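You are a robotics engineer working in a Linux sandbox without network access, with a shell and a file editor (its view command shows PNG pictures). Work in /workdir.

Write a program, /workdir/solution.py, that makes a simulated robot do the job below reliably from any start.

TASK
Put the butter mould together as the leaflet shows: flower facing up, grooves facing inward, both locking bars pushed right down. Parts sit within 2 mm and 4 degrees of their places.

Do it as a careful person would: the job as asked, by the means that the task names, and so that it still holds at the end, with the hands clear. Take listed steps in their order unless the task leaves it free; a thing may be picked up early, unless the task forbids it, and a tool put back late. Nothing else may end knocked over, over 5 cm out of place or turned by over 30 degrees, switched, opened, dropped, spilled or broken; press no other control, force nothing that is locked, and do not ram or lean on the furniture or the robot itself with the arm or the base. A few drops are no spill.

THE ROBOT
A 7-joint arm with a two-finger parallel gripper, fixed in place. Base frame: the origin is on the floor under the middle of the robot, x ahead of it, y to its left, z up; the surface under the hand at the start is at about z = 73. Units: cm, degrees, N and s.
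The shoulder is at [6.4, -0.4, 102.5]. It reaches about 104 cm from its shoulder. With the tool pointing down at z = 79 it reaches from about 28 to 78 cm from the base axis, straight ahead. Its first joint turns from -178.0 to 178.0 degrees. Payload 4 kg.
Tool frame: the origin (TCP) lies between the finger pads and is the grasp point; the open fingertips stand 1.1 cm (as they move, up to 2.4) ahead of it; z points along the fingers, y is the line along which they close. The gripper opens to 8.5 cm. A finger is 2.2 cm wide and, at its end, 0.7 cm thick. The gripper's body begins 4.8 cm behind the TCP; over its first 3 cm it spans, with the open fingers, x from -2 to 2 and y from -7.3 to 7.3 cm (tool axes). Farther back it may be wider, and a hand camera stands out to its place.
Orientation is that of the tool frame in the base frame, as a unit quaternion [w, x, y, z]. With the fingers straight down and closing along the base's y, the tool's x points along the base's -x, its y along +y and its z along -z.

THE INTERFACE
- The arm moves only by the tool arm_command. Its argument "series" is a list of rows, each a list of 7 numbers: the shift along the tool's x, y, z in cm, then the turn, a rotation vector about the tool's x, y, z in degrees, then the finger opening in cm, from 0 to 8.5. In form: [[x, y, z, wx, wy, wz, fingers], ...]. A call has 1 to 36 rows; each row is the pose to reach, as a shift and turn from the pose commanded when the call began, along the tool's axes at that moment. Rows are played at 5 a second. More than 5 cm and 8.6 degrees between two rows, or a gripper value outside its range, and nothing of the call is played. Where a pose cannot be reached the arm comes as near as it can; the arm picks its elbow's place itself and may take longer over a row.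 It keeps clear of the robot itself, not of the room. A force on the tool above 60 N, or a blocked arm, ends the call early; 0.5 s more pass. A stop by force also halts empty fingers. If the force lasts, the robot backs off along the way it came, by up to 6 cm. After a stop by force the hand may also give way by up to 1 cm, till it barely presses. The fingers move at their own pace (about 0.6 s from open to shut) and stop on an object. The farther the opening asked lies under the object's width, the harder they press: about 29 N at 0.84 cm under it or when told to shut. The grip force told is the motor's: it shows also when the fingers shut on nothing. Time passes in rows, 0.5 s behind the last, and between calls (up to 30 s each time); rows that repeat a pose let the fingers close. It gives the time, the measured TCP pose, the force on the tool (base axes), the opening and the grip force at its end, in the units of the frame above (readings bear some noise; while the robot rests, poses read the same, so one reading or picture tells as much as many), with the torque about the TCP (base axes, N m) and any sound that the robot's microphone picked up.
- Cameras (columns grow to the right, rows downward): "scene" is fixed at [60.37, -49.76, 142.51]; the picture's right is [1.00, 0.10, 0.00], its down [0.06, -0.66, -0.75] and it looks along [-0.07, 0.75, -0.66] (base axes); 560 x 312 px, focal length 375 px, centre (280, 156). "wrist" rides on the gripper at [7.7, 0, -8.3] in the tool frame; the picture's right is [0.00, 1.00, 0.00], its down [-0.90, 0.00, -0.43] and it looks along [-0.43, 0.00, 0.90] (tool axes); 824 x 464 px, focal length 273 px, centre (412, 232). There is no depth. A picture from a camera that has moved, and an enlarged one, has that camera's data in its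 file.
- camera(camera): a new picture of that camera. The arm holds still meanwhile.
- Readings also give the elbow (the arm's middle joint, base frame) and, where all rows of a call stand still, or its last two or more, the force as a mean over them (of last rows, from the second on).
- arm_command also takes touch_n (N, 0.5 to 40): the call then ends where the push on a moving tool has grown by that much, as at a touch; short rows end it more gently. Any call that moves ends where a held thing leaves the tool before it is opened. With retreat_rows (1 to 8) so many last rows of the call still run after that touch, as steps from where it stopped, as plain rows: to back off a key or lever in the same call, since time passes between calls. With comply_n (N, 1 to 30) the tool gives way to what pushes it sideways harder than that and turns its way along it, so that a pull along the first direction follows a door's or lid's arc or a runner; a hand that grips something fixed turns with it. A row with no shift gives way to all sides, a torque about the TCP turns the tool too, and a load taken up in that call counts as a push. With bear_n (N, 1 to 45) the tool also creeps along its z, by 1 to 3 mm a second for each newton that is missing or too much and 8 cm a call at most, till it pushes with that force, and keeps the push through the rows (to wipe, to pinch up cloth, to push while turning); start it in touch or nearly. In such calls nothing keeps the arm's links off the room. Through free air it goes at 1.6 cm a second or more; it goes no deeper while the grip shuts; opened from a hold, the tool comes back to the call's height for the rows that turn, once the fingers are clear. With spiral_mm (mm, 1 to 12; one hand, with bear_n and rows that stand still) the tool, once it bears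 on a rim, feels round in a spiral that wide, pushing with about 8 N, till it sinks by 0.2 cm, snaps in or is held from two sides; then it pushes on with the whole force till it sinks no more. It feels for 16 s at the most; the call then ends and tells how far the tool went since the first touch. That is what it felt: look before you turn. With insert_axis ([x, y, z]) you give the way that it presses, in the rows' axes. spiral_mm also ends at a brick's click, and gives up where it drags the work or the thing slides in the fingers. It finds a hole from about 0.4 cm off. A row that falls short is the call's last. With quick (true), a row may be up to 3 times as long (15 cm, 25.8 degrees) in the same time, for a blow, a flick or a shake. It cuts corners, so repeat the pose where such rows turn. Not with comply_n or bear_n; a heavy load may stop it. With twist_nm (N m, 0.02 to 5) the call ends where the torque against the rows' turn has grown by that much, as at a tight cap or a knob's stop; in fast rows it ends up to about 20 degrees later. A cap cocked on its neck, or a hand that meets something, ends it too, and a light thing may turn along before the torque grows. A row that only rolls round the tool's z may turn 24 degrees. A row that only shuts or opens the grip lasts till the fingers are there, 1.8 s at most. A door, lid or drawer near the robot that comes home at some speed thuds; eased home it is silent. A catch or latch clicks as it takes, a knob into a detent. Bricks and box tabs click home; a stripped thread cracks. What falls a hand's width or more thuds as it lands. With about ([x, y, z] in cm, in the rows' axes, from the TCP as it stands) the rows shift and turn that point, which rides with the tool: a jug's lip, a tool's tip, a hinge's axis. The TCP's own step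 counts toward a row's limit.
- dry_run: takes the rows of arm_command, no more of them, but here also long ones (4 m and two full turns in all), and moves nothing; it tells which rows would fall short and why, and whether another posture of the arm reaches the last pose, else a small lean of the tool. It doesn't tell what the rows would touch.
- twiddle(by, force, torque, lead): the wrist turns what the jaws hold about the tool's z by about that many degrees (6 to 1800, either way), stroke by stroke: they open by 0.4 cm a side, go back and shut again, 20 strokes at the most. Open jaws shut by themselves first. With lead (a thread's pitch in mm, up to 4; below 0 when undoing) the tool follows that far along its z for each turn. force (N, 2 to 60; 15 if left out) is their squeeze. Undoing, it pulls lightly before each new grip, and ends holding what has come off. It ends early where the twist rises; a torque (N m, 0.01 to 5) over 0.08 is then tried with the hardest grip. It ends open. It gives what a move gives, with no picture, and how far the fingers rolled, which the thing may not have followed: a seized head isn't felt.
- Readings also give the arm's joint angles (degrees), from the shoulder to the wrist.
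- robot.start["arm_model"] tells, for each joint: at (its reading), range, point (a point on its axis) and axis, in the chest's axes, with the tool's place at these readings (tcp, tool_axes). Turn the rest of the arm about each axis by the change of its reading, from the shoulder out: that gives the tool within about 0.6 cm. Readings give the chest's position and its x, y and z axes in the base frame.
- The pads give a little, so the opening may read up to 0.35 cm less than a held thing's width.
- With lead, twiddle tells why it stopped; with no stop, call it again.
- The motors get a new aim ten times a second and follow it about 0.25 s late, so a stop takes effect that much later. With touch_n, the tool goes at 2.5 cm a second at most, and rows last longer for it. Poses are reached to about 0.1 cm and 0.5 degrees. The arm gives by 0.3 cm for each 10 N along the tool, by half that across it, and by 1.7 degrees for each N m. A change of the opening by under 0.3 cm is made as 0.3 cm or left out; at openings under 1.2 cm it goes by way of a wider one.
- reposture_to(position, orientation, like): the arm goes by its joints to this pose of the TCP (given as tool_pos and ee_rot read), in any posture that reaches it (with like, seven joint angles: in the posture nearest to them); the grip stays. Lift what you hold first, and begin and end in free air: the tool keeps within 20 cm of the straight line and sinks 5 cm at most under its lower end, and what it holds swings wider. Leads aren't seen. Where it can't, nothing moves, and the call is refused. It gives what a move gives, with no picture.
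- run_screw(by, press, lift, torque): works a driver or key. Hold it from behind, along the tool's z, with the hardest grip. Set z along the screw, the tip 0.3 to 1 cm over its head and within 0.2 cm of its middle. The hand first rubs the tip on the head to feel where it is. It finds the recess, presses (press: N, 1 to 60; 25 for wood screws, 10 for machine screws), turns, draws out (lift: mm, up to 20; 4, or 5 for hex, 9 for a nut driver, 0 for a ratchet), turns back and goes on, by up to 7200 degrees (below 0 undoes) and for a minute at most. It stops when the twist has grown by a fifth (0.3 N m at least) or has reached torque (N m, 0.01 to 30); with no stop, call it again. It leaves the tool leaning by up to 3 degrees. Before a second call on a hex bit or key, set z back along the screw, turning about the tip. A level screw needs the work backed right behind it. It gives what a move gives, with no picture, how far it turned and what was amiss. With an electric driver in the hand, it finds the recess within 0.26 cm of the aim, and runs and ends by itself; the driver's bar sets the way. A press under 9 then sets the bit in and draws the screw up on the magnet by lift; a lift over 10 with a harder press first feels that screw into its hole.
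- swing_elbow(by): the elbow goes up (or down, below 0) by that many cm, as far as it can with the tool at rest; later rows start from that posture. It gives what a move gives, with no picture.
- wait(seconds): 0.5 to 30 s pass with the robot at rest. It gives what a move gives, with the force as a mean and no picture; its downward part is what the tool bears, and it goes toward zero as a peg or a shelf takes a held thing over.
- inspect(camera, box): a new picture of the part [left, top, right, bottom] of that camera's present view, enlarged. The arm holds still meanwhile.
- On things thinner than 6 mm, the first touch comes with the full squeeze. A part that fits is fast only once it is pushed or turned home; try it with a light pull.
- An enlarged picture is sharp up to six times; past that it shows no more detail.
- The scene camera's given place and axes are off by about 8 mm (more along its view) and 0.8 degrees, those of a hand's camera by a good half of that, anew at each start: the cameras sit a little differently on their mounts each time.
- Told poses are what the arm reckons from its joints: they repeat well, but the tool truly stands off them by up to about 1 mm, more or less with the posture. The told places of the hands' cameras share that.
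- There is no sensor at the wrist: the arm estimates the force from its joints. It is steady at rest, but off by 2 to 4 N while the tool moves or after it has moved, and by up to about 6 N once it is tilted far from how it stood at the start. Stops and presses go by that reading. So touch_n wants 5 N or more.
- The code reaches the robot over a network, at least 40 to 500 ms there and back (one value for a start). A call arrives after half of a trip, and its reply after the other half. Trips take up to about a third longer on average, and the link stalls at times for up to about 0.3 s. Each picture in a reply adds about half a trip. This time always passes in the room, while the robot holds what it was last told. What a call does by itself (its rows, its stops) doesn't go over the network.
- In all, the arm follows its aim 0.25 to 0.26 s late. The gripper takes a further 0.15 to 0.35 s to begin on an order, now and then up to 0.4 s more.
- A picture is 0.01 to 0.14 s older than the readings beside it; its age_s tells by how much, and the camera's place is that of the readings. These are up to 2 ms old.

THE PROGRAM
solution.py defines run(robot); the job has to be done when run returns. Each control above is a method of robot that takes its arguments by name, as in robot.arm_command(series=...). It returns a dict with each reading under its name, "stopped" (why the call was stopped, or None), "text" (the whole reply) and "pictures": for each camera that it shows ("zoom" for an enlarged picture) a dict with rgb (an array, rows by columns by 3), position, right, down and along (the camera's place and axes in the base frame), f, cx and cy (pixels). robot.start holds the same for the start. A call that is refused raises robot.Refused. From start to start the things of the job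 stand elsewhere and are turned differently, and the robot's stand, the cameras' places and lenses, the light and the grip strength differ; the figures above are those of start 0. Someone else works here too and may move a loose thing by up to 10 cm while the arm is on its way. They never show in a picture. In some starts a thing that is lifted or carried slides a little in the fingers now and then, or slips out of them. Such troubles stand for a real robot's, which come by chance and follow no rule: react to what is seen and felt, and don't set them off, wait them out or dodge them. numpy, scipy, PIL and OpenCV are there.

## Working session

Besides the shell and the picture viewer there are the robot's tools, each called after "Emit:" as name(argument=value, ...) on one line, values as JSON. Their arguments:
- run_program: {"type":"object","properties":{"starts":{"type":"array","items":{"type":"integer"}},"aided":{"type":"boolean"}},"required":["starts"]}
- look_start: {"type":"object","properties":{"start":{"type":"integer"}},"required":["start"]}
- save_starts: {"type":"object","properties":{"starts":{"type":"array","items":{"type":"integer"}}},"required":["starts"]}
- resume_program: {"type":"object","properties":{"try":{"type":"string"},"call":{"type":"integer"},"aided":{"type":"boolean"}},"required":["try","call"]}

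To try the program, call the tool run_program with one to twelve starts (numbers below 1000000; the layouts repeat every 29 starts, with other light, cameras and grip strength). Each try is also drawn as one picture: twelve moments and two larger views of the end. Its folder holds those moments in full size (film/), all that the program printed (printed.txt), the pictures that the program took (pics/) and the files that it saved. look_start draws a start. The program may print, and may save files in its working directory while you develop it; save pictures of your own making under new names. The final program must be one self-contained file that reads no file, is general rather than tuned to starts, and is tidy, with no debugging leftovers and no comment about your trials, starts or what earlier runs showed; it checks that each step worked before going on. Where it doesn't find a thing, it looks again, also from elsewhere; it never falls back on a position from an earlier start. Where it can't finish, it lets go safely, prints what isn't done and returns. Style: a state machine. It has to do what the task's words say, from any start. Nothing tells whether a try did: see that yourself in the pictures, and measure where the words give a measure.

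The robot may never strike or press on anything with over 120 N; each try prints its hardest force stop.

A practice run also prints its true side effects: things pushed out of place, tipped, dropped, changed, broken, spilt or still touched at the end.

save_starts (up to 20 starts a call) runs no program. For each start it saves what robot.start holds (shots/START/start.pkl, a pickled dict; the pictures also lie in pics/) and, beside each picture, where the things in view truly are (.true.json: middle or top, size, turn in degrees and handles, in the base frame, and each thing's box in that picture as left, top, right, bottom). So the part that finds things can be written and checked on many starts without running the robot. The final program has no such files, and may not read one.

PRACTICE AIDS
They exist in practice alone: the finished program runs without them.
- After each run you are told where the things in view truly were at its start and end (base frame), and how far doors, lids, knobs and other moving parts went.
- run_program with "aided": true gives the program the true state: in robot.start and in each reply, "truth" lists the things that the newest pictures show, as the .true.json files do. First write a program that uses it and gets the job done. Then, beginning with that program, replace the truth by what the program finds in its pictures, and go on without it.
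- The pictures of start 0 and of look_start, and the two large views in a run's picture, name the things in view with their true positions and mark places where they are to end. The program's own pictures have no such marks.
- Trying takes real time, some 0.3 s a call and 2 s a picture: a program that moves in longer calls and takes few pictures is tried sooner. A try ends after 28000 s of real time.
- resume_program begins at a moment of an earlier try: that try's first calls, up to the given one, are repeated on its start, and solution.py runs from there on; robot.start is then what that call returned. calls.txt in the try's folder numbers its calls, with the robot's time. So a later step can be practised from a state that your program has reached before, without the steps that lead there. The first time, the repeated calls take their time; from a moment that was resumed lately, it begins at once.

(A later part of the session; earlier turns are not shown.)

```bash
cd /workdir && cat src/3_arm.py src/4_table.py
```

```text
# ----------------------------------------------------------------------------
# The arm: reach, paths and pictures
# ----------------------------------------------------------------------------

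DOWN = pose(turn=(180, 0, 0))
OPEN = 8.5
ROLL_LIMIT = 195


class Trouble(Exception):
    """A step could not be done as planned."""


def tool_pose(position, azimuth, lean=(0, 0, 0)):
    """Fingers down with the camera toward the azimuth, then leant by a level rotation vector."""
    return pose(position, lean) @ pose(turn=(0, 0, azimuth)) @ DOWN


def lean_and_azimuth(tool):
    lean = turn_onto([0, 0, -1], tool[:3, 2])
    return lean, bearing((pose(turn=-lean) @ tool)[:3, 0])


def withdrawn(tool, distance):
    """The tool moved upward in the plane of its pads."""
    up = np.array([0, 0, 1]) - tool[2, 1] * tool[:3, 1]
    return pose(distance * up / norm(up)) @ tool


def steep(tool):
    """Whether the fingers point downward enough for work on the table."""
    return tool[2, 2] < -0.48 and abs(tool[2, 1]) < 0.72


class Arm:
    """Moves the tool, keeps the newest readings and takes pictures."""

    def __init__(self, robot):
        self.robot, self.opening, self.holding = robot, OPEN, False
        self._note(robot.start)
        self.aim = self.tool
        model = robot.start["arm_model"]
        joints = np.array(model["point"]) + robot.start["chest position"]
        self.shoulder = np.r_[joints[0, :2], joints[1, 2]]
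        self.upper_arm, self.forearm = norm(joints[3] - joints[1]), norm(joints[5] - joints[3])
        self.hand_length = norm(np.array(model["tcp"]) - model["point"][5])
        self.camera = Camera("wrist", robot.start["pictures"]["wrist"], self.tool)
        self.scene = Camera("scene", robot.start["pictures"]["scene"])

    def _note(self, reply):
        w, x, y, z = reply["ee_rot"]
        self.tool = pose(reply["tool_pos"], Rotation.from_quat([x, y, z, w]).as_rotvec(degrees=True))
        self.force, self.gap = np.array(reply["contact_force"]), reply["finger_gap"]
        self.last_joint, self.told_elbow = reply["joint angles"][6], np.array(reply["elbow"])

    # Reach

    def wrist(self, tool):
        return tool[:3, 3] - self.hand_length * tool[:3, 2]

    def elbow(self, tool):
        """Where the elbow is when it is up."""
        line = self.wrist(tool) - self.shoulder
        length = norm(line)
        along = (length ** 2 + self.upper_arm ** 2 - self.forearm ** 2) / (2 * length)
        up = np.cross(np.cross(line, [0, 0, 1]), line)
        height = np.sqrt(max(self.upper_arm ** 2 - along ** 2, 0))
        return self.shoulder + along * line / length + height * up / norm(up)

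    def links(self, tool):
        """Points along the middle of the upper arm and the forearm."""
        elbow = self.elbow(tool)
        return np.r_[np.linspace(self.shoulder, elbow, 12), np.linspace(elbow, self.wrist(tool), 10)]

    def reaches(self, tool, spare=0.0):
        line = self.wrist(tool) - self.shoulder
        bend = norm(turn_onto(self.wrist(tool) - self.elbow(tool), tool[:3, 2]))
        return (norm(line) < self.upper_arm + self.forearm - 0.7 - spare
                and norm(line[:2]) > 23 + 3 * spare and bend < 114 - spare)

    def nearby(self, point):
        """Level shifts toward and away from the shoulder, the shortest first."""
        inward = (self.shoulder - point) * [1, 1, 0]
        return [side * distance * inward / norm(inward) for distance in np.arange(0, 30, 0.5) for side in SIDES]

    def in_reach(self, tool):
        """The pose, moved level as far as needed to reach it."""
        moved = (pose(shift) @ tool for shift in self.nearby(self.wrist(tool)))
        return next((p for p in moved if self.reaches(p, 0.3)), tool)

    def outward(self, point):
        return bearing(point - self.shoulder)

    def roll(self, tool):
        """About the last joint's angle at this pose: 0 with the camera on the side away from the robot."""
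        return wrap(lean_and_azimuth(tool)[1] - self.outward(self.wrist(tool)))

    # Paths

    def trace(self, waypoints, stride=2.5):
        """Closely spaced poses from the aim through the waypoints, turning as the last joint allows."""
        poses, roll = [], self.last_joint + wrap(self.roll(self.tool) - self.last_joint)
        for a, b in zip([self.aim, *waypoints], waypoints):
            (lean_a, azimuth_a), (lean_b, azimuth_b) = lean_and_azimuth(a), lean_and_azimuth(b)
            new_roll = roll + wrap(self.roll(b) - roll)
            if abs(new_roll) > max(ROLL_LIMIT, abs(roll) + 12):
                new_roll -= 360 * np.sign(new_roll)
            turn = new_roll - roll + wrap(self.outward(self.wrist(b)) - self.outward(self.wrist(a)))
            turn += wrap(azimuth_b - azimuth_a - turn)
            shift, lean = b[:3, 3] - a[:3, 3], lean_b - lean_a
            count = int(np.ceil(max(norm(shift) / stride, (abs(turn) + norm(lean)) / 7.5, 0.1)))
            poses += [tool_pose(a[:3, 3] + t * shift, azimuth_a + t * turn, lean_a + t * lean)
                      for t in np.arange(1, count + 1) / count]
            roll = new_roll
        return poses

    def play(self, poses, opening=None, **options):
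        """Runs through the poses. Returns why the arm stopped early, or None."""
        self.opening = self.opening if opening is None else float(np.clip(opening, 0, OPEN))
        poses = list(poses)
        while poses:
            rows = [between(self.aim, p) for p in poses[:36]]
            count = next((i for i, row in enumerate(rows) if norm(row[3:]) > 170), len(rows))
            series = [[*map(float, row), self.opening] for row in rows[:count]]
            reply = self.robot.arm_command(series=series, **options)
            self._note(reply)
            stopped = self._follow(poses[:count], reply["stopped"], in_touch=bool(options))
            if self.holding and self.gap < self.opening + 0.3:
                self.holding = False
                raise Trouble("the part slipped out of the fingers")
            if stopped:
                return stopped
            poses = poses[count:]
        return None

    def _follow(self, poses, stopped, in_touch):
        """Keeps the aim at the pose that the robot takes as commanded, from which the next rows count."""
        miss = between(poses[-1], self.tool)
        if stopped and "row's line" in stopped:
            path = [np.linspace(a, b, 20) for a, b in zip([self.aim, *poses], poses)]
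            self.aim = min(np.concatenate(path), key=lambda p: norm(p[:3, 3] - self.tool[:3, 3]))
            self.aim = pose(*as_vector(self.aim).reshape(2, 3))
        elif stopped or norm(miss[:3]) > 2 or norm(miss[3:]) > 4:
            self.aim, stopped = self.tool, stopped or "fell short"
        else:
            share = 0 if in_touch else 1 if norm(miss[:3]) > 0.12 else 0.4
            self.aim = poses[-1] @ pose(*(share * miss).reshape(2, 3))
        return stopped

    def move(self, *waypoints, stride=2.5, **options):
        poses = self.trace(waypoints, stride)
        return self.play(poses + poses[-1:] * 2, **options)

    def set_fingers(self, opening):
        self.play([self.aim] * 6, opening)

    def feel_in(self):
        """Lets a part that bears on the rim of its joint feel its way in."""
        self.play([self.aim], bear_n=10, spiral_mm=2.5, insert_axis=(-self.aim[2, :3]).tolist())
        self.aim = self.tool

    def true_up(self, target):
        """Gives the tool the target's turn. Small turns come out rough, so it goes by way of a larger one."""
        for _ in range(5):
            if norm(between(target, self.tool)[3:]) < 0.26:
                break
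            self.play([target @ pose(turn=(0.6, 0.6, 0.6))] * 2 + [target] * 3)

    def unturned(self, target, point):
        """The pose that puts this point of the tool frame where the target has it, without any turn."""
        result = self.aim.copy()
        result[:3, 3] = apply(target, point) - self.tool[:3, :3] @ point
        return result

    # Pictures

    def vantage(self, target, eye, roll):
        """A pose within reach, with the camera near the eye, that has the target well clear of the fingers."""
        sight = np.array([-np.sin(np.radians(14)), 0, np.cos(np.radians(14))])
        for shift in self.nearby(eye):
            azimuth = self.outward(eye) + roll
            lean = turn_onto(apply(tool_pose((0, 0, 0), azimuth), sight), target - eye - shift)
            tool = tool_pose(eye + shift, azimuth, lean) @ pose(-self.camera.mount[:3, 3])
            if self.reaches(tool, 1.5):
                return tool
        raise Trouble("no place to look from is within reach")

    def _view(self, camera, points, carrier):
        reply = self.robot.inspect(camera=camera.name, box=camera.window(points, carrier))
        return View(reply["pictures"]["zoom"], camera)

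    def snap(self, points=None):
        """A view of the hand camera; with points, enlarged so that they fill it."""
        view = self._view(self.camera, points, self.tool)
        view.mask_fingers(self.gap)
        return view

    def snap_scene(self, points=None):
        """The same for the fixed camera."""
        view = self._view(self.scene, points, np.eye(4))
        ball = 6.5 * np.array([p / norm(p) for p in box_skin(box(2, 2, -1, 1), 1.0)])
        joints = [self.shoulder, self.told_elbow, self.wrist(self.tool)]
        view.mask([apply(self.tool, corners(b)) for b in (*finger_boxes(self.gap), *HAND_BOXES)]
                  + [np.r_[a + ball, b + ball] for a, b in zip(joints, joints[1:])])
        return view


# ----------------------------------------------------------------------------
# What stands on the table
# ----------------------------------------------------------------------------

TABLE_HEIGHT = 73.0
HALF_TURN = pose(turn=(0, 0, 180))
ORDER = [FLOWER, LONG, LONG, SHORT, SHORT, BAR, BAR]
STOCK = [LONG, LONG, SHORT, SHORT, LONG_REST, SHORT_REST, FLOWER, BAR, BAR]
RESTS = {LONG: LONG_REST, SHORT: SHORT_REST}
LOOSE_SPREAD = [0.6] * 3 + [6] * 3


def resting_spread(where, height=0.1, tilt=0.5):
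    """Expected pose errors, in its own axes, of a thing that rests on something level."""
    axes = abs(where[:3, :3].T)
    return np.r_[axes @ [1, 1, height], axes @ [tilt, tilt, 5]]


def look_alikes(shape, where):
    """The different ways that a part can lie with its main block at this pose."""
    middle = pose(shape.solids[0].mean(0))
    turns = [(0, 0, 0), (180, 0, 0), (0, 180, 0), (0, 0, 180)][:4 if shape is LONG else 2]
    poses = [where @ middle @ pose(turn=turn) @ inverse(middle) for turn in turns]
    return [max(poses, key=lambda p: p[2, 2])] if shape is SHORT else poses


class Table:
    """The model of the work place, built from pictures."""

    def __init__(self):
        self.height, self.base, self.leaflet, self.off_top = TABLE_HEIGHT, None, None, None
        self.loose, self.placed = [], []

    @property
    def bodies(self):
        return [b for b in (self.base, self.leaflet) if b] + self.loose + self.placed

    def without(self, *left_out):
        return [b for b in self.bodies if b not in left_out]

    # The base and the leaflet

    def spot_base(self, view, centre, reach):
        """The base as this view alone shows it, or None."""
        best, best_support = None, 0.85
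        for where in search_upright([view], BASE, self.height, centre, reach, 2):
            body = Body(BASE, where)
            fit([view], {body: [1, 1, 1, 1, 1, 3]}, radii=(0.4, 0.3, 0.2, 0.1))
            value = support([view], body)
            if value > best_support:
                best, best_support = body, value
        return best

    def spot_leaflet(self, view):
        """The leaflet, which stands along one side of the base and leans away from it, or None."""
        lean, best, best_support = pose(turn=(-LEAFLET_LEAN, 0, 0)), None, 0.82
        for side in (self.base.pose, self.base.pose @ HALF_TURN):
            steps = itertools.product(np.arange(-18, 19, 1.5), range(5, 17), range(-15, 16, 3))
            poses = [side @ pose((x, y, 0), (0, 0, yaw)) @ lean for x, y, yaw in [(0, 11, 0), *steps]]
            foot = search_poses([view], LEAFLET, poses, [self.base], blur=0.7) @ inverse(lean)
            steps = itertools.product(np.arange(-1.5, 1.6, 0.5), np.arange(-1.5, 1.6, 0.5), range(-3, 4))
            poses = [foot @ pose((x, y, 0), (0, 0, yaw)) @ lean for x, y, yaw in sorted(steps, key=norm)]
            body = Body(LEAFLET, search_poses([view], LEAFLET, poses, [self.base], blur=0.3))
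            fit([view], {body: [1, 1, 0.3, 1, 0.5, 2]}, others=[self.base], radii=(0.5, 0.3, 0.2))
            value = support([view], body, [self.base])
            if value > best_support:
                best, best_support = body, value
        return best

    def calibrate_hand(self, views):
        """Finds the base's exact pose and the hand camera's mounting error. Returns whether they fit."""
        guess, used = self.base.pose, []
        guess = pose((*guess[:2, 3], self.height), (0, 0, bearing(guess[:3, 0])))
        for view in views:
            seen = self.spot_base(view, guess[:3, 3], 4)
            if seen:
                if seen.pose[:3, 0] @ guess[:3, 0] < 0:
                    seen.pose = seen.pose @ HALF_TURN
                view.drift = view.drift @ inverse(view.pose) @ guess @ inverse(seen.pose) @ view.pose
                used.append(view)
        if len(used) < 4:
            return False
        base = Body(BASE, guess)
        fit(used, {base: [3, 3, 1, 0.1, 0.1, 4]}, radii=(0.2, 0.15, 0.12, 0.1, 0.08),
            drift=[0.015] * 3 + [0.02] * 3, calibrate=True)
        self.leaflet.pose = base.pose @ inverse(self.base.pose) @ self.leaflet.pose
        self.base, self.height = base, base.pose[2, 3]
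        return max(norm(view.drift[:3, 3]) for view in used) < 0.25 and support(used, base) > 0.8

    def calibrate_scene(self, view):
        """Finds the fixed camera's mounting error. Returns whether the view shows the base."""
        seen = self.spot_base(view, self.base.centre, 5)
        if seen:
            if seen.pose[:3, 0] @ self.base.pose[:3, 0] < 0:
                seen.pose = seen.pose @ HALF_TURN
            view.camera.error = inverse(view.told) @ self.base.pose @ inverse(seen.pose) @ view.pose
            fit([view], {}, self.without(self.leaflet), [self.leaflet], radii=(0.4, 0.3, 0.2, 0.2), calibrate=True)
        return seen is not None

    # Loose things

    def meter(self, view):
        """Takes the bare table's brightness and colour in this view as the reference for tones."""
        line = np.arange(-36, 36, 0.7)
        points = apply(self.base.pose, np.array(list(itertools.product(line, line[20:-20], [0]))))
        colours = view.read(view.image, view.project(points[view.shows(points, self.bodies)])[0])
        colours = colours[view.tone(colours, "wood") < 0.05]
        if len(colours) > 30:
            view.table_level = np.median(colours[:, 1])
        if len(colours) > 1000:
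            view.camera.cast = np.median(-np.diff(colours), axis=0)
        return view

    def chart(self, views):
        """Notes where the table's top ends, or is taken up by things that the model doesn't have."""
        line = np.arange(-50, 51)
        points = apply(self.base.pose, np.array(list(itertools.product(line, line, [0]))))
        votes = 1.0 * (np.min([b.distance(points) for b in self.bodies], axis=0) < 1.5)
        for view in (v for v in views if v.table_level is not None):
            colours = view.read(view.image, view.project(points)[0])
            bare = (view.tone(colours, "wood") < 0.3) & (abs(colours[:, 1] - view.table_level) < 0.7)
            votes += view.shows(points, self.bodies) * (bare - 0.6)
        top = cv2.medianBlur(np.uint8(votes > 0).reshape(len(line), -1), 5)
        regions = cv2.connectedComponents(top, connectivity=4)[1].ravel()
        self.off_top = cKDTree(points[regions != regions[len(regions) // 2], :2])

    def margin(self, points):
        """How far these points lie inside the table's top, seen from above."""
        return self.off_top.query(points[..., :2])[0]

    def lacking(self, shape):
        return STOCK.count(shape) - sum(b.shape is shape for b in self.loose + self.placed)

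    def upright_guesses(self, shape, views, centre, reach, floor):
        poses = search_upright(views, shape, self.height + floor, centre, reach, self.lacking(shape) + 3,
                               [self.leaflet])
        poses += [b.pose @ pose((0, side * REST_Y, -REST_FLOOR))
                  for b in self.loose if RESTS.get(b.shape) is shape for side in SIDES]
        return poses + [p @ HALF_TURN for p in poses if shape is LONG]

    def fallen_guesses(self, shape, views):
        return [p for where in search_fallen(views, shape, self.height, 6, self.bodies)
                for p in look_alikes(shape, where)]

    def rate(self, body, views, spread):
        """Fits the body to the views, and tells how well they bear it out."""
        others = self.without(body)
        fit(views, {body: spread}, others=others, radii=(0.25, 0.15, 0.1))
        sunk = body.skin[:, 2].min() < self.height - 0.4
        return 0 if sunk else support(views, body, others)

    def adopt(self, rated, needed):
        """Adds the best of these (support, body) pairs to the model, as far as such things are lacking."""
        for value, body in sorted(rated, key=lambda pair: -pair[0]):
            if value > needed and self.lacking(body.shape) and not any(map(body.overlaps, self.bodies)):
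                self.loose.append(body)

    def take_stock(self, views):
        """Finds the rests and the parts as they stand before the work."""
        for shape in dict.fromkeys(STOCK):
            guesses = self.upright_guesses(shape, views, self.base.centre, 42, REST_FLOOR * (shape in RESTS))
            bodies = [Body(shape, where) for where in guesses]
            self.adopt([(self.rate(b, views, resting_spread(b.pose)), b) for b in bodies], 0.6)

    def refind(self, part, view):
        """The part's pose in a close view, if it is still at about the same spot; else None."""
        shape, others, guesses, rated = part.shape, self.without(part), [part.pose], []
        if part.pose[2, 2] > 0.998:
            for where in search_upright([view], shape, part.pose[2, 3], part.centre, 3, 2, [self.leaflet]):
                where = where if where[:3, 0] @ part.pose[:3, 0] > 0 else where @ HALF_TURN
                guesses += [where, where @ HALF_TURN] if shape is LONG else [where]
        for body in (Body(shape, where) for where in guesses):
            fit([view], {body: resting_spread(body.pose)}, others=others, radii=(0.25, 0.15, 0.1))
            rated.append((support([view], body, others), body.pose))
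        value, where = max(rated, key=lambda pair: pair[0])
        return where if value > 0.7 else None

    def revise(self, views, centre, reach):
        """Brings the model up to date with close views of one region."""
        self.register(views)
        doubtful = [b for b in self.loose + self.topmost if norm((b.centre - centre)[:2]) < reach
                    and self.rate(b, views, LOOSE_SPREAD) < 0.8]
        self.loose, self.placed = ([b for b in some if b not in doubtful] for some in (self.loose, self.placed))
        for shape in dict.fromkeys(STOCK):
            if self.lacking(shape):
                guesses = [b.pose for b in doubtful if b.shape is shape]
                for floor in {0, REST_FLOOR * (shape in RESTS)}:
                    guesses += self.upright_guesses(shape, views, centre, reach, floor)
                bodies = [Body(shape, where) for where in guesses + self.fallen_guesses(shape, views) * (shape in ORDER)]
                self.adopt([(self.rate(b, views, LOOSE_SPREAD), b) for b in bodies], 0.65)

    # The mould

    @property
    def due(self):
        """The shape that comes next, or None."""
        return next((s for s in ORDER if sum(b.shape is s for b in self.placed) < ORDER.count(s)), None)

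    @property
    def topmost(self):
        """The parts of the mould that no later part shuts in."""
        return [b for b in self.placed if b.shape is self.placed[-1].shape]

    def in_the_way(self):
        """The loose parts that lie on the base or the mould."""
        space = box(BASE.size[0], BASE.size[1], BASE_TOP - 0.5, 30)
        return [b for b in self.loose if b.shape in ORDER
                and box_distance(apply(inverse(self.base.pose), b.skin), space).min() < -0.5]

    def places(self, shape):
        """Where parts of this shape belong, as the mould stands now."""
        base = self.base.pose
        if shape is FLOWER:
            return [base @ pose((0, 0, BASE_TOP - TENON))]
        if shape is LONG:
            return [side @ pose((0, -SLOT_Y, BASE_TOP - SLOT_DEPTH)) for side in (base, base @ HALF_TURN)]
        boards = [inverse(base) @ b.pose for b in self.placed if b.shape is LONG]
        boards.sort(key=lambda board: board[1, 3])
        x = GROOVE_X if shape is SHORT else NOTCH_X
        height = BASE_TOP if shape is SHORT else BASE_TOP - SLOT_DEPTH + BOARD_HEIGHT - 2 * NOTCH_DEPTH
        places = []
        for side in SIDES:
            a, b = (apply(board, (s * x, 0, BOARD_HEIGHT)) for board, s in zip(boards, (side, -side)))
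            places.append(base @ pose((*(a + b)[:2] / 2, height), (0, 0, bearing(b - a))))
        return places

    def place_of(self, part):
        """The place nearest to the part, turned the way that the part is."""
        place = min(self.places(part.shape), key=lambda p: norm(p[:3, 3] - part.pose[:3, 3]))
        backward = part.shape is not LONG and place[:3, 0] @ part.pose[:3, 0] < 0
        return place @ HALF_TURN if backward else place

    def seated(self, part):
        """Whether the part sits at its place."""
        place = self.place_of(part)
        offset = part.centre - apply(place, part.shape.centre)
        return norm(offset[:2]) < 0.2 and abs(offset[2]) < 0.2 and norm(between(place, part.pose)[3:]) < 3

    def free_places(self, shape):
        """The places of this shape that are still empty, in every way that the part may be turned there."""
        taken = [b.pose[:3, 3] for b in self.placed if b.shape is shape]
        free = [p for p in self.places(shape) if all(norm(p[:3, 3] - t) > 3 for t in taken)]
        return free if shape is LONG else free + [p @ HALF_TURN for p in free]

    def register(self, views, free=None, others=(), slack=1.0, radii=(0.25, 0.15, 0.1, 0.06, 0.05)):
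        """Ties the views to the base, and measures the parts of the mould and the free bodies in them."""
        play = {b: slack * np.array([0.05, 0.03, 0.02, 0.15, 0.05, 0.1]) for b in self.placed}
        others = [self.leaflet, *self.loose, *others]
        fit(views, {**play, **(free or {})}, [self.base], others, radii, drift=[0.1] * 6)
```

```bash
cd /workdir && sed -n 90,150p src/2_vision.py; cat src/5_plan.py
```

```text
    def shows(self, points, bodies):
        """Which points are in the picture and behind neither a finger nor a body."""
        seen = self.in_frame(*self.project(points))
        eye = self.pose[:3, 3]
        for body in bodies:
            seen[seen] = ~body.hides(points[seen], eye)
        return seen

    def tone(self, colours, name):
        """How far these colours are those of light wood, dark wood or any wood: 0 to 1."""
        red = colours[..., 0] - colours[..., 1] - self.camera.cast[0]
        yellow = colours[..., 1] - colours[..., 2] - self.camera.cast[1]
        wood = ramp(red + yellow, 0.18, 0.34)
        if name == "wood" or self.table_level is None:
            return wood
        light = ramp(colours[..., 1] - self.table_level + 3 * (yellow - red), -0.45, -0.05)
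        return wood * (light if name == "light" else 1 - light)


def edge_field(image, blur):
    """Edge strength (0 to 1) as a vector at twice the edge's angle, so that both polarities agree."""
    dx = cv2.Sobel(image, cv2.CV_32F, 1, 0, scale=1 / 8)
    dy = cv2.Sobel(image, cv2.CV_32F, 0, 1, scale=1 / 8)
    field = np.dstack([(dx * dx - dy * dy).sum(2), 2 * (dx * dy).sum(2)])
    field = cv2.GaussianBlur(field, (0, 0), 0.7)
    strength = norm(field)[..., None] + 1e-12
    return cv2.GaussianBlur(field / strength ** 0.5 / (strength ** 0.5 + 0.05), (0, 0), blur)


def doubled(normals):
    return np.stack([normals[..., 0] ** 2 - normals[..., 1] ** 2, 2 * normals[..., 0] * normals[..., 1]], -1)


def rounded_edges(body, eye):
    """Where the body's bevelled edges appear from the eye, in the body's frame."""
    shape = body.shape
    facing = np.einsum("nij,nj->ni", shape.normals, apply(inverse(body.pose), eye) - shape.points)
    share = np.where((facing > 0).all(1, keepdims=True), 1.0, abs(facing[:, ::-1]) + 1e-9)
    share /= norm(share)[:, None]
    return shape.points + shape.bevel * np.einsum("ni,nij->nj", share - 1, shape.normals)


def screen_normals(view, points, tangents):
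    """Pixels, depths, unit normals and pixels per cm of edge points."""
    pixels, depth = view.project(points)
    along = (view.project(points + 0.01 * tangents)[0] - pixels) / 0.01
    scale = norm(along) + 1e-9
    return pixels, depth, along[..., ::-1] * [1, -1] / scale[..., None], scale


def edge_response(view, field, points, tangents):
    """How far the picture has an edge at each of these points, running along its tangent."""
    pixels, _, normals, _ = screen_normals(view, points, tangents)
    return (view.read(field, pixels) * doubled(normals)).sum(-1)


def find_edges(view, pixels, normals, radius):
    """Offset (pixels) and strength of the likeliest edge along each normal, within about the radius."""
    offsets = np.arange(-1, 1.001, 1 / 32)[None] * np.maximum(2 * radius + 1.5, 8)[:, None]
    spacing = offsets[:, 1] - offsets[:, 0]
    line = pixels[:, None] + offsets[..., None] * normals[:, None]


# ----------------------------------------------------------------------------
# Planning: grips and free routes
# ----------------------------------------------------------------------------

# How far the fingertips reach down a part's faces, how far above its place it begins to engage,
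# and how far above its place the fingers have to let it go.
GRIP_DEPTH = {FLOWER: 1.3, LONG: 3.0, SHORT: 3.0, BAR: 1.5}
ENTRY = {FLOWER: TENON, LONG: SLOT_DEPTH, SHORT: SHORT.size[2], BAR: NOTCH_DEPTH}
LET_GO = {FLOWER: 0, LONG: 0, SHORT: 0, BAR: 0.62}

# The ways to set a part down, each with the number of turns that it then still needs.
STANCES = [(pose(), 0), (pose(turn=(0, 90, 0)), 1), (pose(turn=(0, -90, 0)), 1),
           (pose(turn=(180, 0, 0)), 2), (pose(turn=(90, 0, 0)), 2), (pose(turn=(-90, 0, 0)), 2)]


@dataclass
class Move:
    """How one part is to be moved: the tool's pose in the part's frame, the openings and the goal.

    The goal is either the part's place in the mould or, for a fresh grip, a free spot on the table.
    At the end of its reach the hand comes in askew by a few degrees, and the part gives way to the pads.
    """
    part: Body
    grip: np.ndarray
    width: float
    skew: float = 0.0
    opening: float = OPEN
    goal: np.ndarray = None
    into_mould: bool = False

    @property
    def pick(self):
        pads = self.grip @ pose((0, 0, fingertip(self.width) - 0.7))
        turn = pose(pads[:3, 3], (self.skew, 0, 0)) @ pose(-pads[:3, 3])
        return self.part.pose @ turn @ self.grip

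    @property
    def entry(self):
        return ENTRY[self.part.shape] if self.into_mould else 0

    @property
    def let_go(self):
        return LET_GO[self.part.shape] if self.into_mould else 0


def top_grip(shape, depth, tilt=0, flip=0, shift=0):
    """A grip across an upright part."""
    return (pose((shift, 0, shape.bounds[1, 2] - depth), (0, tilt, 0)) @ pose(turn=(0, 0, flip)) @ DOWN
            @ pose((0, 0, -fingertip(shape.size[1]))))


def insecurity(shape, grip, width):
    """How poorly the pads hold the part in this grip: by a small area, or far from its middle."""
    pad = np.array(list(itertools.product(np.arange(-1, 1.1, 0.2), [0], fingertip(width) - np.arange(0.1, 3.6, 0.2))))
    touching = np.all([shape.contains(apply(grip, pad + [0, s * (width / 2 - 0.05), 0])) for s in SIDES], axis=0)
    area = 0.04 * touching.sum()
    if area < 0.5:
        return np.inf
    return (1.5 + norm(apply(grip, pad[touching].mean(0)) - shape.centre)) / area


def any_grips(part):
    """Steep grips across the part as it lies, each with its insecurity and its width."""
    shape = part.shape
    floor = part.skin[:, 2].min() + 0.15
    for axis, angle, flip in itertools.product(np.flatnonzero(shape.size < OPEN - 1), range(0, 360, 15), (0, 180)):
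        width = shape.size[axis]
        turn = pose()
        turn[:3, :3] = np.roll(np.eye(3), axis - 1, axis=0)
        turn = turn @ pose(turn=(0, angle, 0)) @ pose(turn=(0, 0, flip))
        if not steep(part.pose @ turn):
            continue
        tips = [(x, y, 0) for x in (-1.1, 1.1) for y in (-width / 2, width / 2)]
        shifts = [0] if axis == 0 else np.linspace(-1, 1, 7) * (shape.size[0] / 2 - 0.7)
        for shift in shifts:
            tip = pose(shape.centre + [shift, 0, 0]) @ turn
            room = (apply(part.pose @ tip, tips)[:, 2].min() - floor) / -(part.pose @ tip)[2, 2]
            for depth in min(room, 1.5) - np.array([0, 0.7, 1.5, 2.5, 3.5]):
                grip = tip @ pose((0, 0, depth - fingertip(width)))
                poor = insecurity(shape, grip, width)
                if poor < 8:
                    yield poor, grip, width


class Planner:
    def __init__(self, arm, table):
        self.arm, self.table = arm, table

    def clearance(self, tool, gap, bodies, load=None):
        """The least distance of the arm, the hand and its load (points in the tool frame) from all else."""
        points = hand_skin(round(gap, 1))
        points = apply(tool, points if load is None else np.r_[points, load])
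        least = min(points[:, 2].min() - self.table.height,
                    self.table.leaflet.distance(self.arm.links(tool)).min() - 5.5)
        for body in bodies:
            near = points[norm(points - body.centre) < norm(body.shape.size) / 2 + 4]
            if len(near):
                least = min(least, body.distance(near).min() - (1.0 if body.shape is LEAFLET else 0))
        return least

    def lowest(self, tool, load=None):
        points = hand_skin(0.0)
        return apply(tool, points if load is None else np.r_[points, load])[:, 2].min()

    def headroom(self, part, tool):
        """How far the hand has to rise from this pose to be above the part."""
        return max(part.corners[:, 2].max() + 2 - self.lowest(tool), 3)

    def route(self, goal, load=None):
        """Poses to the goal that keep clear of everything: up, across and down. A load is carried low."""
        start, bodies, gap = self.arm.aim, self.table.bodies, max(self.arm.gap, self.arm.opening)
        wanted = min(2.0, *(self.clearance(p, gap, bodies, load) - 0.3 for p in (start, goal)))
        aside = self.table.leaflet.pose[:3, 1] * [-1, -1, 0]
        best, best_clearance = None, min(0.2, wanted)
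        ways = [(12.5, 0), (12.5, 6), (18, 0), (18, 10), (24, 6), (32, 0), (38, 0)]
        for level, detour in ways if load is None else [(7, 0), (10, 0)] + ways:
            waypoints = []
            for end in (start, goal):
                over = self.arm.in_reach(raised(end, max(self.table.height + level - self.lowest(end, load), 0)))
                waypoints.append([over, self.arm.in_reach(pose(detour * aside) @ over)][:2 if detour else 1])
            poses = self.arm.trace(waypoints[0] + waypoints[1][::-1] + [goal], 3.0)
            if all(self.arm.reaches(p, -0.5) for p in poses[1:]):
                clearance = min(self.clearance(p, gap, bodies, load) for p in poses)
                if clearance >= wanted:
                    return poses
                if clearance > best_clearance:
                    best, best_clearance = poses, clearance
        if best is None:
            raise Trouble("no free route")
        return best

    def room(self, tool, gaps, bodies, lift):
        """The clearance of the hand at work in this pose; none if it is out of reach there or above."""
        if not (self.arm.reaches(tool) and self.arm.reaches(raised(tool, lift))):
            return -np.inf
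        return min(self.clearance(withdrawn(tool, h), gap, bodies) for gap in gaps for h in (0, lift / 2, lift))

    def slips_over(self, part, grip, width):
        """Whether the hand gets into this grip from above with only its pads at the part."""
        tool, points = part.pose @ grip, hand_skin(width, pads=False)
        return all(part.distance(apply(withdrawn(tool, h), points)).min() > 0.05
                   for h in np.arange(0, self.headroom(part, tool), 1.5))

    def can_take(self, move, needed):
        """Whether the hand has room for the move's grip; if so, the move gets the widest opening that fits."""
        others, width = self.table.without(move.part), move.width
        for move.opening in (min(width + 2.0, OPEN), width + 1.2)[:1 if move.skew else 2]:
            if self.room(move.pick, (width, move.opening), others, 3.0) >= needed:
                return self.slips_over(move.part, inverse(move.part.pose) @ move.pick, width)
        return False

    def room_at_goal(self, move):
        seat = raised(move.goal, move.let_go) @ move.grip
        return self.room(seat, (move.width, move.width + 0.8), self.table.without(move.part), move.entry + 2)

    def roll_cost(self, tool):
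        roll = abs(self.arm.roll(tool))
        return roll / 200 + 3 * ramp(roll, 150, 170)

    def fitting(self, parts):
        """The best way to take one of these like parts and fit it into the mould, or None."""
        shape, options = parts[0].shape, []
        goals = self.table.free_places(shape)
        tilts, shifts = (0, 8, -8, 16, -16, 24, -24, 32, -32, 40, -40), (0, 0.7, -0.7, 1.5, -1.5, 2.5, -2.5)
        skews = [0] if shape in RESTS else [0, 6, -6, 12, -12, 18, -18]
        for tilt, flip, shift, share, skew in itertools.product(tilts, (0, 180), shifts, (1, 0.7), skews):
            corner = 1.1 * abs(np.sin(np.radians(tilt))) if shape.size[2] < 4 else 0
            grip = top_grip(shape, share * GRIP_DEPTH[shape] - corner / 2, tilt, flip, shift)
            cost = abs(tilt) / 8 + abs(shift) + 5 * (1 - share) + abs(skew) / 1.5
            for part, goal in itertools.product(parts, goals):
                options.append((cost, Move(part, grip, shape.size[1], skew, goal=goal, into_mould=True)))
        options = [(cost + self.roll_cost(move.pick) + self.roll_cost(move.goal @ move.grip), move)
                   for cost, move in options
                   if steep(move.pick) and self.arm.reaches(move.pick) and self.arm.reaches(move.goal @ move.grip)]
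        options.sort(key=lambda option: option[0])
        for needed, (_, move) in itertools.product((0.25, 0.05), options):
            if self.can_take(move, needed) and self.room_at_goal(move) >= min(needed, 0.1):
                return move
        return None

    def shifting(self, part):
        """The best way to take the part and set it down on the table, nearer to upright; or None."""
        moves = [(poor / 2, Move(part, grip, width)) for poor, grip, width in any_grips(part)]
        return self.setting_down([(cost + 2 * move.pick[2, 2] + self.roll_cost(move.pick), move)
                                  for cost, move in moves if self.can_take(move, 0.05)])

    def free_spots(self, part, stance):
        """Poses for the part in this stance on the bare table, with their costs, the best first."""
        table, shape, spots = self.table, part.shape, []
        low = apply(stance, corners(shape.bounds))[:, 2].min()
        standing = pose(-np.r_[apply(stance, shape.centre)[:2], low]) @ stance
        outline = apply(standing, box_skin(shape.bounds, 2.0)) * [1, 1, 0] + [0, 0, 1]
        for x, y in itertools.product(range(-45, 46, 3), repeat=2):
            centre = np.r_[apply(table.base.pose, (x, y, 0))[:2], table.height]
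            if table.margin(centre) > 4:
                spots += [pose(centre, (0, 0, yaw)) for yaw in range(0, 360, 30)]
        points = np.array([apply(spot, outline) for spot in spots])
        free = np.min([b.distance(points).min(1) for b in table.without(part)] + [table.margin(points).min(1) - 1], 0)
        order = [i for i in np.argsort(-free) if free[i] > 2]
        return [(8 / free[i], spots[i] @ standing) for i in order[:400]]

    def setting_down(self, moves):
        """Of these (cost, move) pairs, the one that sets its part down best, with that goal; or None."""
        for turns in range(3):
            options = []
            for stance in (stance for stance, needs in STANCES if needs == turns):
                usable = [(cost + 3 * (stance @ move.grip)[2, 2], move) for cost, move in moves
                          if steep(stance @ move.grip) and self.lowest(stance @ move.grip) - 0.1
                          > apply(stance, move.part.shape.skin)[:, 2].min()]
                spots = self.free_spots(usable[0][1].part, stance) if usable else []
                for (cost, move), (spot_cost, goal) in itertools.product(sorted(usable, key=lambda u: u[0])[:8], spots):
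                    if self.arm.reaches(goal @ move.grip, 2):
                        options.append((cost + spot_cost + self.roll_cost(goal @ move.grip), move, goal))
            for _, move, goal in sorted(options, key=lambda option: option[0])[:1500]:
                move = replace(move, goal=goal, into_mould=False)
                if self.stays_handy(move, turns):
                    return move
        return None

    def stays_handy(self, move, turns):
        """Whether the hand has room to set the part down at its goal, and to take it up from there."""
        shape, others = move.part.shape, self.table.without(move.part)
        grips = [(move.grip, move.width)]
        if turns < 2:
            grip = next(g for g in (top_grip(shape, 1, tilt) for tilt in (0, 40, -40)) if steep(move.goal @ g))
            grips.append((grip, shape.size[1]))
        for grip, width in grips:
            tool, points = move.goal @ grip, apply(move.goal @ grip, hand_skin(OPEN))
            if (not self.arm.reaches(tool, 2) or self.room(tool, (min(width + 2, OPEN),), others, 3) < 0.1
                    or (self.table.margin(points[points[:, 2] < self.table.height + 6]) < 1.5).any()):
                return False
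        return self.slips_over(Body(shape, move.goal), move.grip, move.width)

    def pressing(self, bar):
        """The pose in which the shut fingers bear on the middle of the bar when it is right down."""
        place, others = self.table.place_of(bar), self.table.without(bar)
        options = []
        for tilt, flip in itertools.product(range(-40, 41, 8), (0, 180)):
            tool = place @ pose((0, 0, BAR.size[2]), (0, tilt, 0)) @ pose(turn=(0, 0, flip)) @ DOWN
            tool = tool @ pose((-1.1 * np.clip(-10 * tool[2, 0], -1, 1), 0, -fingertip(0)))
            if self.room(tool, (0,), others, 3) > 0.3:
                turn = abs(self.arm.roll(tool) - self.arm.last_joint)
                options.append((abs(tilt) / 8 + turn / 100 + self.roll_cost(tool), tool))
        if not options:
            raise Trouble("the bar is out of reach")
        return min(options, key=lambda option: option[0])[1]
```

```bash
cd /workdir && cat src/6_job.py
```

```text
# ----------------------------------------------------------------------------
# The job, as a state machine
# ----------------------------------------------------------------------------

# Survey stops, in the base's frame: wrist roll, eye, target and whether wide and enlarged pictures are taken.
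SURVEY = [(110, (-8, 4), (0, 0), False, True), (15, (-16, 2), (-12, -3), True, False),
          (0, (0, -14), (0, -3), True, True), (0, (0, 8), (0, 0), True, True),
          (-15, (18, 0), (14, -3), True, False), (-110, (8, 4), (0, 0), False, True)]
EYE_HEIGHT = 42
SEARCH_REACH = 14
MOST_SETBACKS = 24


class State(Enum):
    ORIENT = auto()     # find the base and the leaflet
    CALIBRATE = auto()  # measure the base, the cameras and the loose things
    CHOOSE = auto()     # plan the next move
    APPROACH = auto()   # go over the part and look at it again
    GRASP = auto()
    CARRY = auto()
    ALIGN = auto()      # see how the part sits in the fingers, and bring it over its goal
    LOWER = auto()
    RELEASE = auto()
    PRESS = auto()      # push a locking bar right down
    CHECK = auto()      # see that the part sits at its place
    VERIFY = auto()     # see that the whole mould is right
    RECOVER = auto()    # after any trouble: empty the hand and lift it clear
    SEARCH = auto()     # find what has moved or fallen
    REPORT = auto()
    DONE = auto()


class Job:
    """Each state is the method of its name, which returns the next state or raises Trouble."""

    def __init__(self, robot):
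        self.robot, self.arm, self.table = robot, Arm(robot), Table()
        self.planner = Planner(self.arm, self.table)
        self.move = self.seat = self.last_seen = None
        self.setbacks, self.misses, self.verified = 0, 0, False

    def run(self, state=State.ORIENT):
        while state is not State.DONE:
            try:
                state = getattr(self, state.name.lower())()
            except (Trouble, self.robot.Refused) as trouble:
                print(f"{state.name.lower()}: {trouble}")
                self.setbacks += 1
                state = State.RECOVER if self.setbacks < MOST_SETBACKS + 4 else State.REPORT

    # Moving and looking

    @property
    def load(self):
        """Points on the held part, in the tool frame."""
        return apply(inverse(self.move.grip), self.move.part.shape.skin) if self.arm.holding else None

    def travel(self, goal, opening=None):
        poses = self.planner.route(goal, self.load)
        stopped = self.arm.play(poses + poses[-1:] * 2, opening)
        if stopped:
            raise Trouble(f"the arm stopped on its way: {stopped}")

    def lift(self):
        """Raises the held part until it is free of what it stood in."""
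        arm = self.arm
        free = (h for h in (3, 5, 7)
                if self.planner.clearance(raised(arm.aim, h), arm.gap, self.table.bodies, self.load) > 0.4)
        arm.move(arm.in_reach(raised(arm.aim, next(free, 9))), stride=0.6)

    def back_away(self):
        """Takes the open fingers up and off the part."""
        height = self.planner.headroom(self.move.part, self.arm.aim) + 1
        self.arm.move(withdrawn(self.arm.aim, 3), self.arm.in_reach(withdrawn(self.arm.aim, height)), stride=0.8)

    def overviews(self):
        """Views of the whole work place: the first picture, then fresh ones from other poses."""
        arm = self.arm
        yield View(arm.scene.picture, arm.scene)
        yield arm.snap_scene()
        for swing in (0, 20, -40):
            turn = pose(arm.shoulder) @ pose(turn=(0, 0, swing)) @ pose(-arm.shoulder)
            high = raised(arm.aim, max(TABLE_HEIGHT + EYE_HEIGHT - arm.aim[2, 3], 0))
            arm.move(arm.in_reach(high), arm.in_reach(turn @ high))
            yield arm.snap_scene()
            yield arm.snap()

    def look_around(self, centre, reach):
        """Close views of a region of the table from four sides."""
        arm, axes, views = self.arm, self.table.base.pose[:3, :2], []
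        centre = np.r_[centre[:2], self.table.height + 3]
        region = centre + corners(box(2 * reach, 2 * reach, 0, 1))
        for offset in ((-14, 0), (0, -14), (14, 0), (0, 10)):
            self.travel(arm.vantage(centre, centre + axes @ offset + [0, 0, EYE_HEIGHT - 3], 0), OPEN)
            views.append(self.table.meter(arm.snap(region)))
        return views

    def measure_held(self):
        """Sees how the part sits in the fingers. Returns the error of the tool's reading, as a pose."""
        arm, table, move = self.arm, self.table, self.move
        part = move.part
        part.pose = arm.tool @ inverse(move.grip)
        around = np.r_[part.corners, table.base.corners]
        views = self.views = [arm.snap(around), arm.snap_scene(around)]
        table.register(views, others=[part], radii=(0.25, 0.15, 0.1))
        pads = pose((0, 0, fingertip(move.width) - 1.2))
        spread = np.kron(np.eye(2), abs(move.grip[:3, :3])) @ [0.3, 0.08, 0.3, 0.3, 3, 0.4]
        for scope in (1, 3):
            slides = itertools.product(np.arange(-1.5, 1.6, 0.15), np.arange(-0.6, 2.2, 0.15), np.arange(-12, 13, 1.5))
            slides = sorted(scope * np.array(list(slides)), key=norm)
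            poses = [views[0].tool @ pads @ pose((x, 0, z), (0, pitch, 0)) @ inverse(move.grip @ pads)
                     for x, z, pitch in slides]
            part.pose = search_poses(views, part.shape, poses, table.bodies, blur=0.08 * scope)
            table.register(views, {part: spread}, radii=(0.15 * scope, 0.1 * scope, 0.1, 0.07, 0.05, 0.05))
            if support(views, part, table.bodies) > 0.75:
                move.grip = inverse(part.pose) @ views[0].tool
                return arm.tool @ inverse(views[0].tool)
        raise Trouble(f"the {part.shape.name} is not seen in the fingers")

    # Finding things

    def orient(self):
        table = self.table
        for view in self.overviews():
            middle = view.at_heights(view.size / 2, [TABLE_HEIGHT])[0]
            base = table.base = table.spot_base(view, middle, 45)
            if base:
                if base.pose[:3, 1] @ (base.centre - self.arm.shoulder) < 0:
                    base.pose = base.pose @ HALF_TURN
                table.leaflet = table.spot_leaflet(view)
                if table.leaflet:
                    return State.CALIBRATE
        print("The base and the leaflet were not found.")
        return State.REPORT

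    def calibrate(self):
        arm, table = self.arm, self.table
        base, wide, enlarged = table.base.pose, [], []
        for roll, eye, target, take_wide, take_enlarged in SURVEY[::1 if arm.last_joint > 0 else -1]:
            self.travel(arm.vantage(apply(base, (*target, 2)), apply(base, (*eye, EYE_HEIGHT)), roll))
            if take_wide:
                wide.append(arm.snap())
            if take_enlarged:
                enlarged.append(arm.snap(apply(base, corners(BASE.bounds * [1.15, 1.3, 1]))))
        if not table.calibrate_hand(wide + enlarged):
            raise Trouble("the hand camera's pictures of the base do not agree")
        table.loose = []
        table.take_stock([table.meter(view) for view in wide])
        if not any(table.calibrate_scene(view) for view in self.overviews() if view.camera is arm.scene):
            raise Trouble("the fixed camera does not show the base")
        table.chart(wide)
        return State.SEARCH if any(map(table.lacking, ORDER)) else State.CHOOSE

    def search(self):
        table = self.table
        if self.setbacks >= MOST_SETBACKS:
            return State.REPORT
        spots = [apply(table.base.pose, (x, y, 0)) for y in (-8, 12) for x in (0, 20, -20, 36)]
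        spots = [spot for spot in spots if table.margin(spot) > 1 and table.leaflet.distance(spot) > 4]
        if self.last_seen is not None:
            spots = [self.last_seen] + sorted(spots, key=lambda spot: norm(spot - self.last_seen))
        for spot in spots:
            self.views = self.look_around(spot, SEARCH_REACH + 4)
            table.revise(self.views, spot, SEARCH_REACH)
            if not any(map(table.lacking, ORDER)):
                break
        return State.CHOOSE

    # Putting a part in

    def choose(self):
        table, planner, shape = self.table, self.planner, self.table.due
        if shape is None:
            return State.VERIFY
        parts = [b for b in table.loose if b.shape is shape]
        for part in filter(table.seated, parts):
            table.loose.remove(part)
            table.placed.append(part)
            return State.PRESS if shape is BAR else State.CHOOSE
        parts = table.in_the_way() or parts
        if not parts:
            self.setbacks += MOST_SETBACKS // 4
            raise Trouble(f"no {shape.name} was found")
        fit_now = [b for b in parts if b.shape is shape]
        self.move = (fit_now and planner.fitting(fit_now)) or next(filter(None, map(planner.shifting, parts)), None)
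        if not self.move:
            self.setbacks += MOST_SETBACKS // 4
            raise Trouble(f"there is no way to take the {parts[0].shape.name}")
        self.last_seen = self.move.part.centre
        return State.APPROACH

    def approach(self):
        arm, table, move = self.arm, self.table, self.move
        part = move.part
        self.travel(arm.in_reach(withdrawn(move.pick, self.planner.headroom(part, move.pick))), move.opening)
        view = table.meter(arm.snap())
        self.views = [view]
        seen = table.refind(part, view)
        if seen is None:
            table.loose.remove(part)
            raise Trouble(f"the {part.shape.name} is not where it was")
        change = between(part.pose, seen)
        part.pose = arm.tool @ inverse(view.tool) @ seen
        return State.GRASP if norm(change[:3]) < 0.5 and norm(change[3:]) < 4 else State.CHOOSE

    def grasp(self):
        arm, move = self.arm, self.move
        if arm.move(withdrawn(move.pick, 3), move.pick, stride=1.0, touch_n=10) and norm(
                between(arm.tool, move.pick)[:3]) > 0.25:
            raise Trouble(f"the fingers met something on their way to the {move.part.shape.name}")
        arm.set_fingers(move.width - 1.2)
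        if abs(arm.gap - move.width) > 0.3:
            raise Trouble(f"the fingers did not close on the {move.part.shape.name}")
        arm.holding = True
        move.grip = move.grip @ inverse(move.pick) @ arm.tool
        self.table.loose.remove(move.part)
        self.lift()
        return State.CARRY

    def carry(self):
        move = self.move
        self.travel(self.arm.in_reach(raised(move.goal, move.entry + 3.2) @ move.grip))
        self.misses = 0
        return State.ALIGN

    def align(self):
        arm, move = self.arm, self.move
        for _ in range(5):
            misreading = self.measure_held()
            if move.into_mould:
                move.goal = self.table.place_of(move.part)
            self.seat = misreading @ move.goal @ move.grip
            hover = raised(self.seat, move.entry + 0.6)
            step = between(arm.tool, hover)
            if norm(step[:3]) < 0.4 and norm(step[3:]) < 1.2:
                arm.true_up(hover)
                return State.LOWER
            if not arm.reaches(hover, -0.5) or self.planner.clearance(
                    raised(self.seat, move.let_go), move.width, self.table.bodies) < -0.15:
                raise Trouble(f"the {move.part.shape.name} sits badly in the fingers")
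            arm.move(raised(hover, max(arm.tool[2, 3] - hover[2, 3], 0)), hover, stride=0.6, touch_n=12)
        raise Trouble(f"the {move.part.shape.name} does not come to rest over its goal")

    def lower(self):
        arm, move = self.arm, self.move
        seat = arm.unturned(self.seat, inverse(move.grip)[:3, 3])
        bottom = raised(seat, move.let_go - (0.1 if move.into_mould else 0.25))

        def height():
            return arm.tool[2, 3] - seat[2, 3]

        arm.move(raised(seat, move.entry + 0.3), bottom, stride=0.25, touch_n=6)
        if move.let_go + 0.2 < height() < move.entry - 0.3:
            arm.move(bottom, stride=0.25, touch_n=12)
        if move.let_go + 0.2 < height() < move.entry + 0.2:
            arm.feel_in()
        if height() < move.let_go + 0.2:
            return State.RELEASE
        self.misses += 1
        arm.move(raised(seat, max(move.entry, height()) + 0.7), stride=0.5)
        if self.misses > 4:
            raise Trouble(f"the {move.part.shape.name} does not go down")
        return State.ALIGN

    def release(self):
        arm, move = self.arm, self.move
        move.part.pose, arm.holding = arm.tool @ inverse(move.grip), False
        arm.set_fingers(move.width + 0.8)
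        self.back_away()
        self.last_seen = move.part.centre
        if not move.into_mould:
            self.table.loose.append(move.part)
            self.setbacks += 1
            return State.SEARCH
        move.part.pose = move.goal
        self.table.placed.append(move.part)
        return State.PRESS if move.part.shape is BAR else State.CHECK

    def press(self):
        arm, bar = self.arm, self.table.placed[-1]
        home = self.planner.pressing(bar)
        if norm(between(arm.tool, home)[3:]) > 20 or norm(between(arm.tool, home)[:3]) > 8:
            self.travel(arm.in_reach(raised(home, 4)))
        arm.set_fingers(0)
        for force in (20, 35):
            arm.move(raised(home, 2), stride=0.8)
            arm.move(raised(home, -force / 20), stride=0.25, touch_n=force)
            if arm.tool[2, 3] - home[2, 3] < 0.15:
                break
        arm.move(arm.in_reach(raised(home, 4)), stride=0.8)
        arm.set_fingers(3)
        return State.CHECK

    def check(self):
        arm, table = self.arm, self.table
        part = table.placed[-1]
        mould = np.concatenate([b.corners for b in table.placed + [table.base]])
        views = self.views = [arm.snap(mould), arm.snap_scene(mould)]
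        table.register(views, {part: [0.2] * 3 + [2] * 3}, slack=4)
        if not table.seated(part) or support(views, part, table.without(part)) < 0.7:
            table.placed.remove(part)
            table.loose.append(part)
            self.last_seen = part.centre
            raise Trouble(f"the {part.shape.name} does not sit at its place")
        return State.CHOOSE

    # Ending

    def verify(self):
        table = self.table
        views = self.views = self.look_around(table.base.centre, 13)
        table.register(views, slack=4)
        amiss = [b for b in table.placed if not table.seated(b) or support(views, b, table.without(b)) < 0.5]
        if amiss and all(b in table.topmost for b in amiss):
            table.placed = [b for b in table.placed if b not in amiss]
            table.loose += amiss
            raise Trouble("a locking bar is not right down")
        for part in amiss:
            print(f"A {part.shape.name} is not seen at its place, and later parts shut it in.")
        self.verified = not amiss
        return State.REPORT

    def recover(self):
        arm, move = self.arm, self.move
        if arm.holding:
            if move.into_mould:
                self.lift()
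                self.move = self.planner.setting_down([(0, move)]) or move
                if self.move is not move:
                    return State.CARRY
            move.into_mould = False
            arm.move(raised(arm.aim, self.table.height - arm.aim[2, 3]), stride=0.5, touch_n=6)
            return State.RELEASE
        if move and move.part not in self.table.bodies and arm.opening < move.width:
            self.last_seen = apply(arm.tool @ inverse(move.grip), move.part.shape.centre)
        elif move and arm.opening < move.width:
            arm.set_fingers(move.opening)
        height = TABLE_HEIGHT + 20 - self.planner.lowest(arm.tool)
        if height > 0:
            arm.move(withdrawn(arm.aim, min(height, 3)), arm.in_reach(withdrawn(arm.aim, height)), stride=1.5)
        if self.setbacks >= MOST_SETBACKS:
            return State.REPORT
        return State.SEARCH if self.table.off_top else State.ORIENT

    def report(self):
        left = list(ORDER)
        for part in self.table.placed:
            left.remove(part.shape)
        if self.verified:
            print("The butter mould is put together.")
        else:
            print("Not done:", ", ".join(shape.name for shape in left) or "the mould did not pass its last check")
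        return State.DONE


def run(robot):
    Job(robot).run()
```

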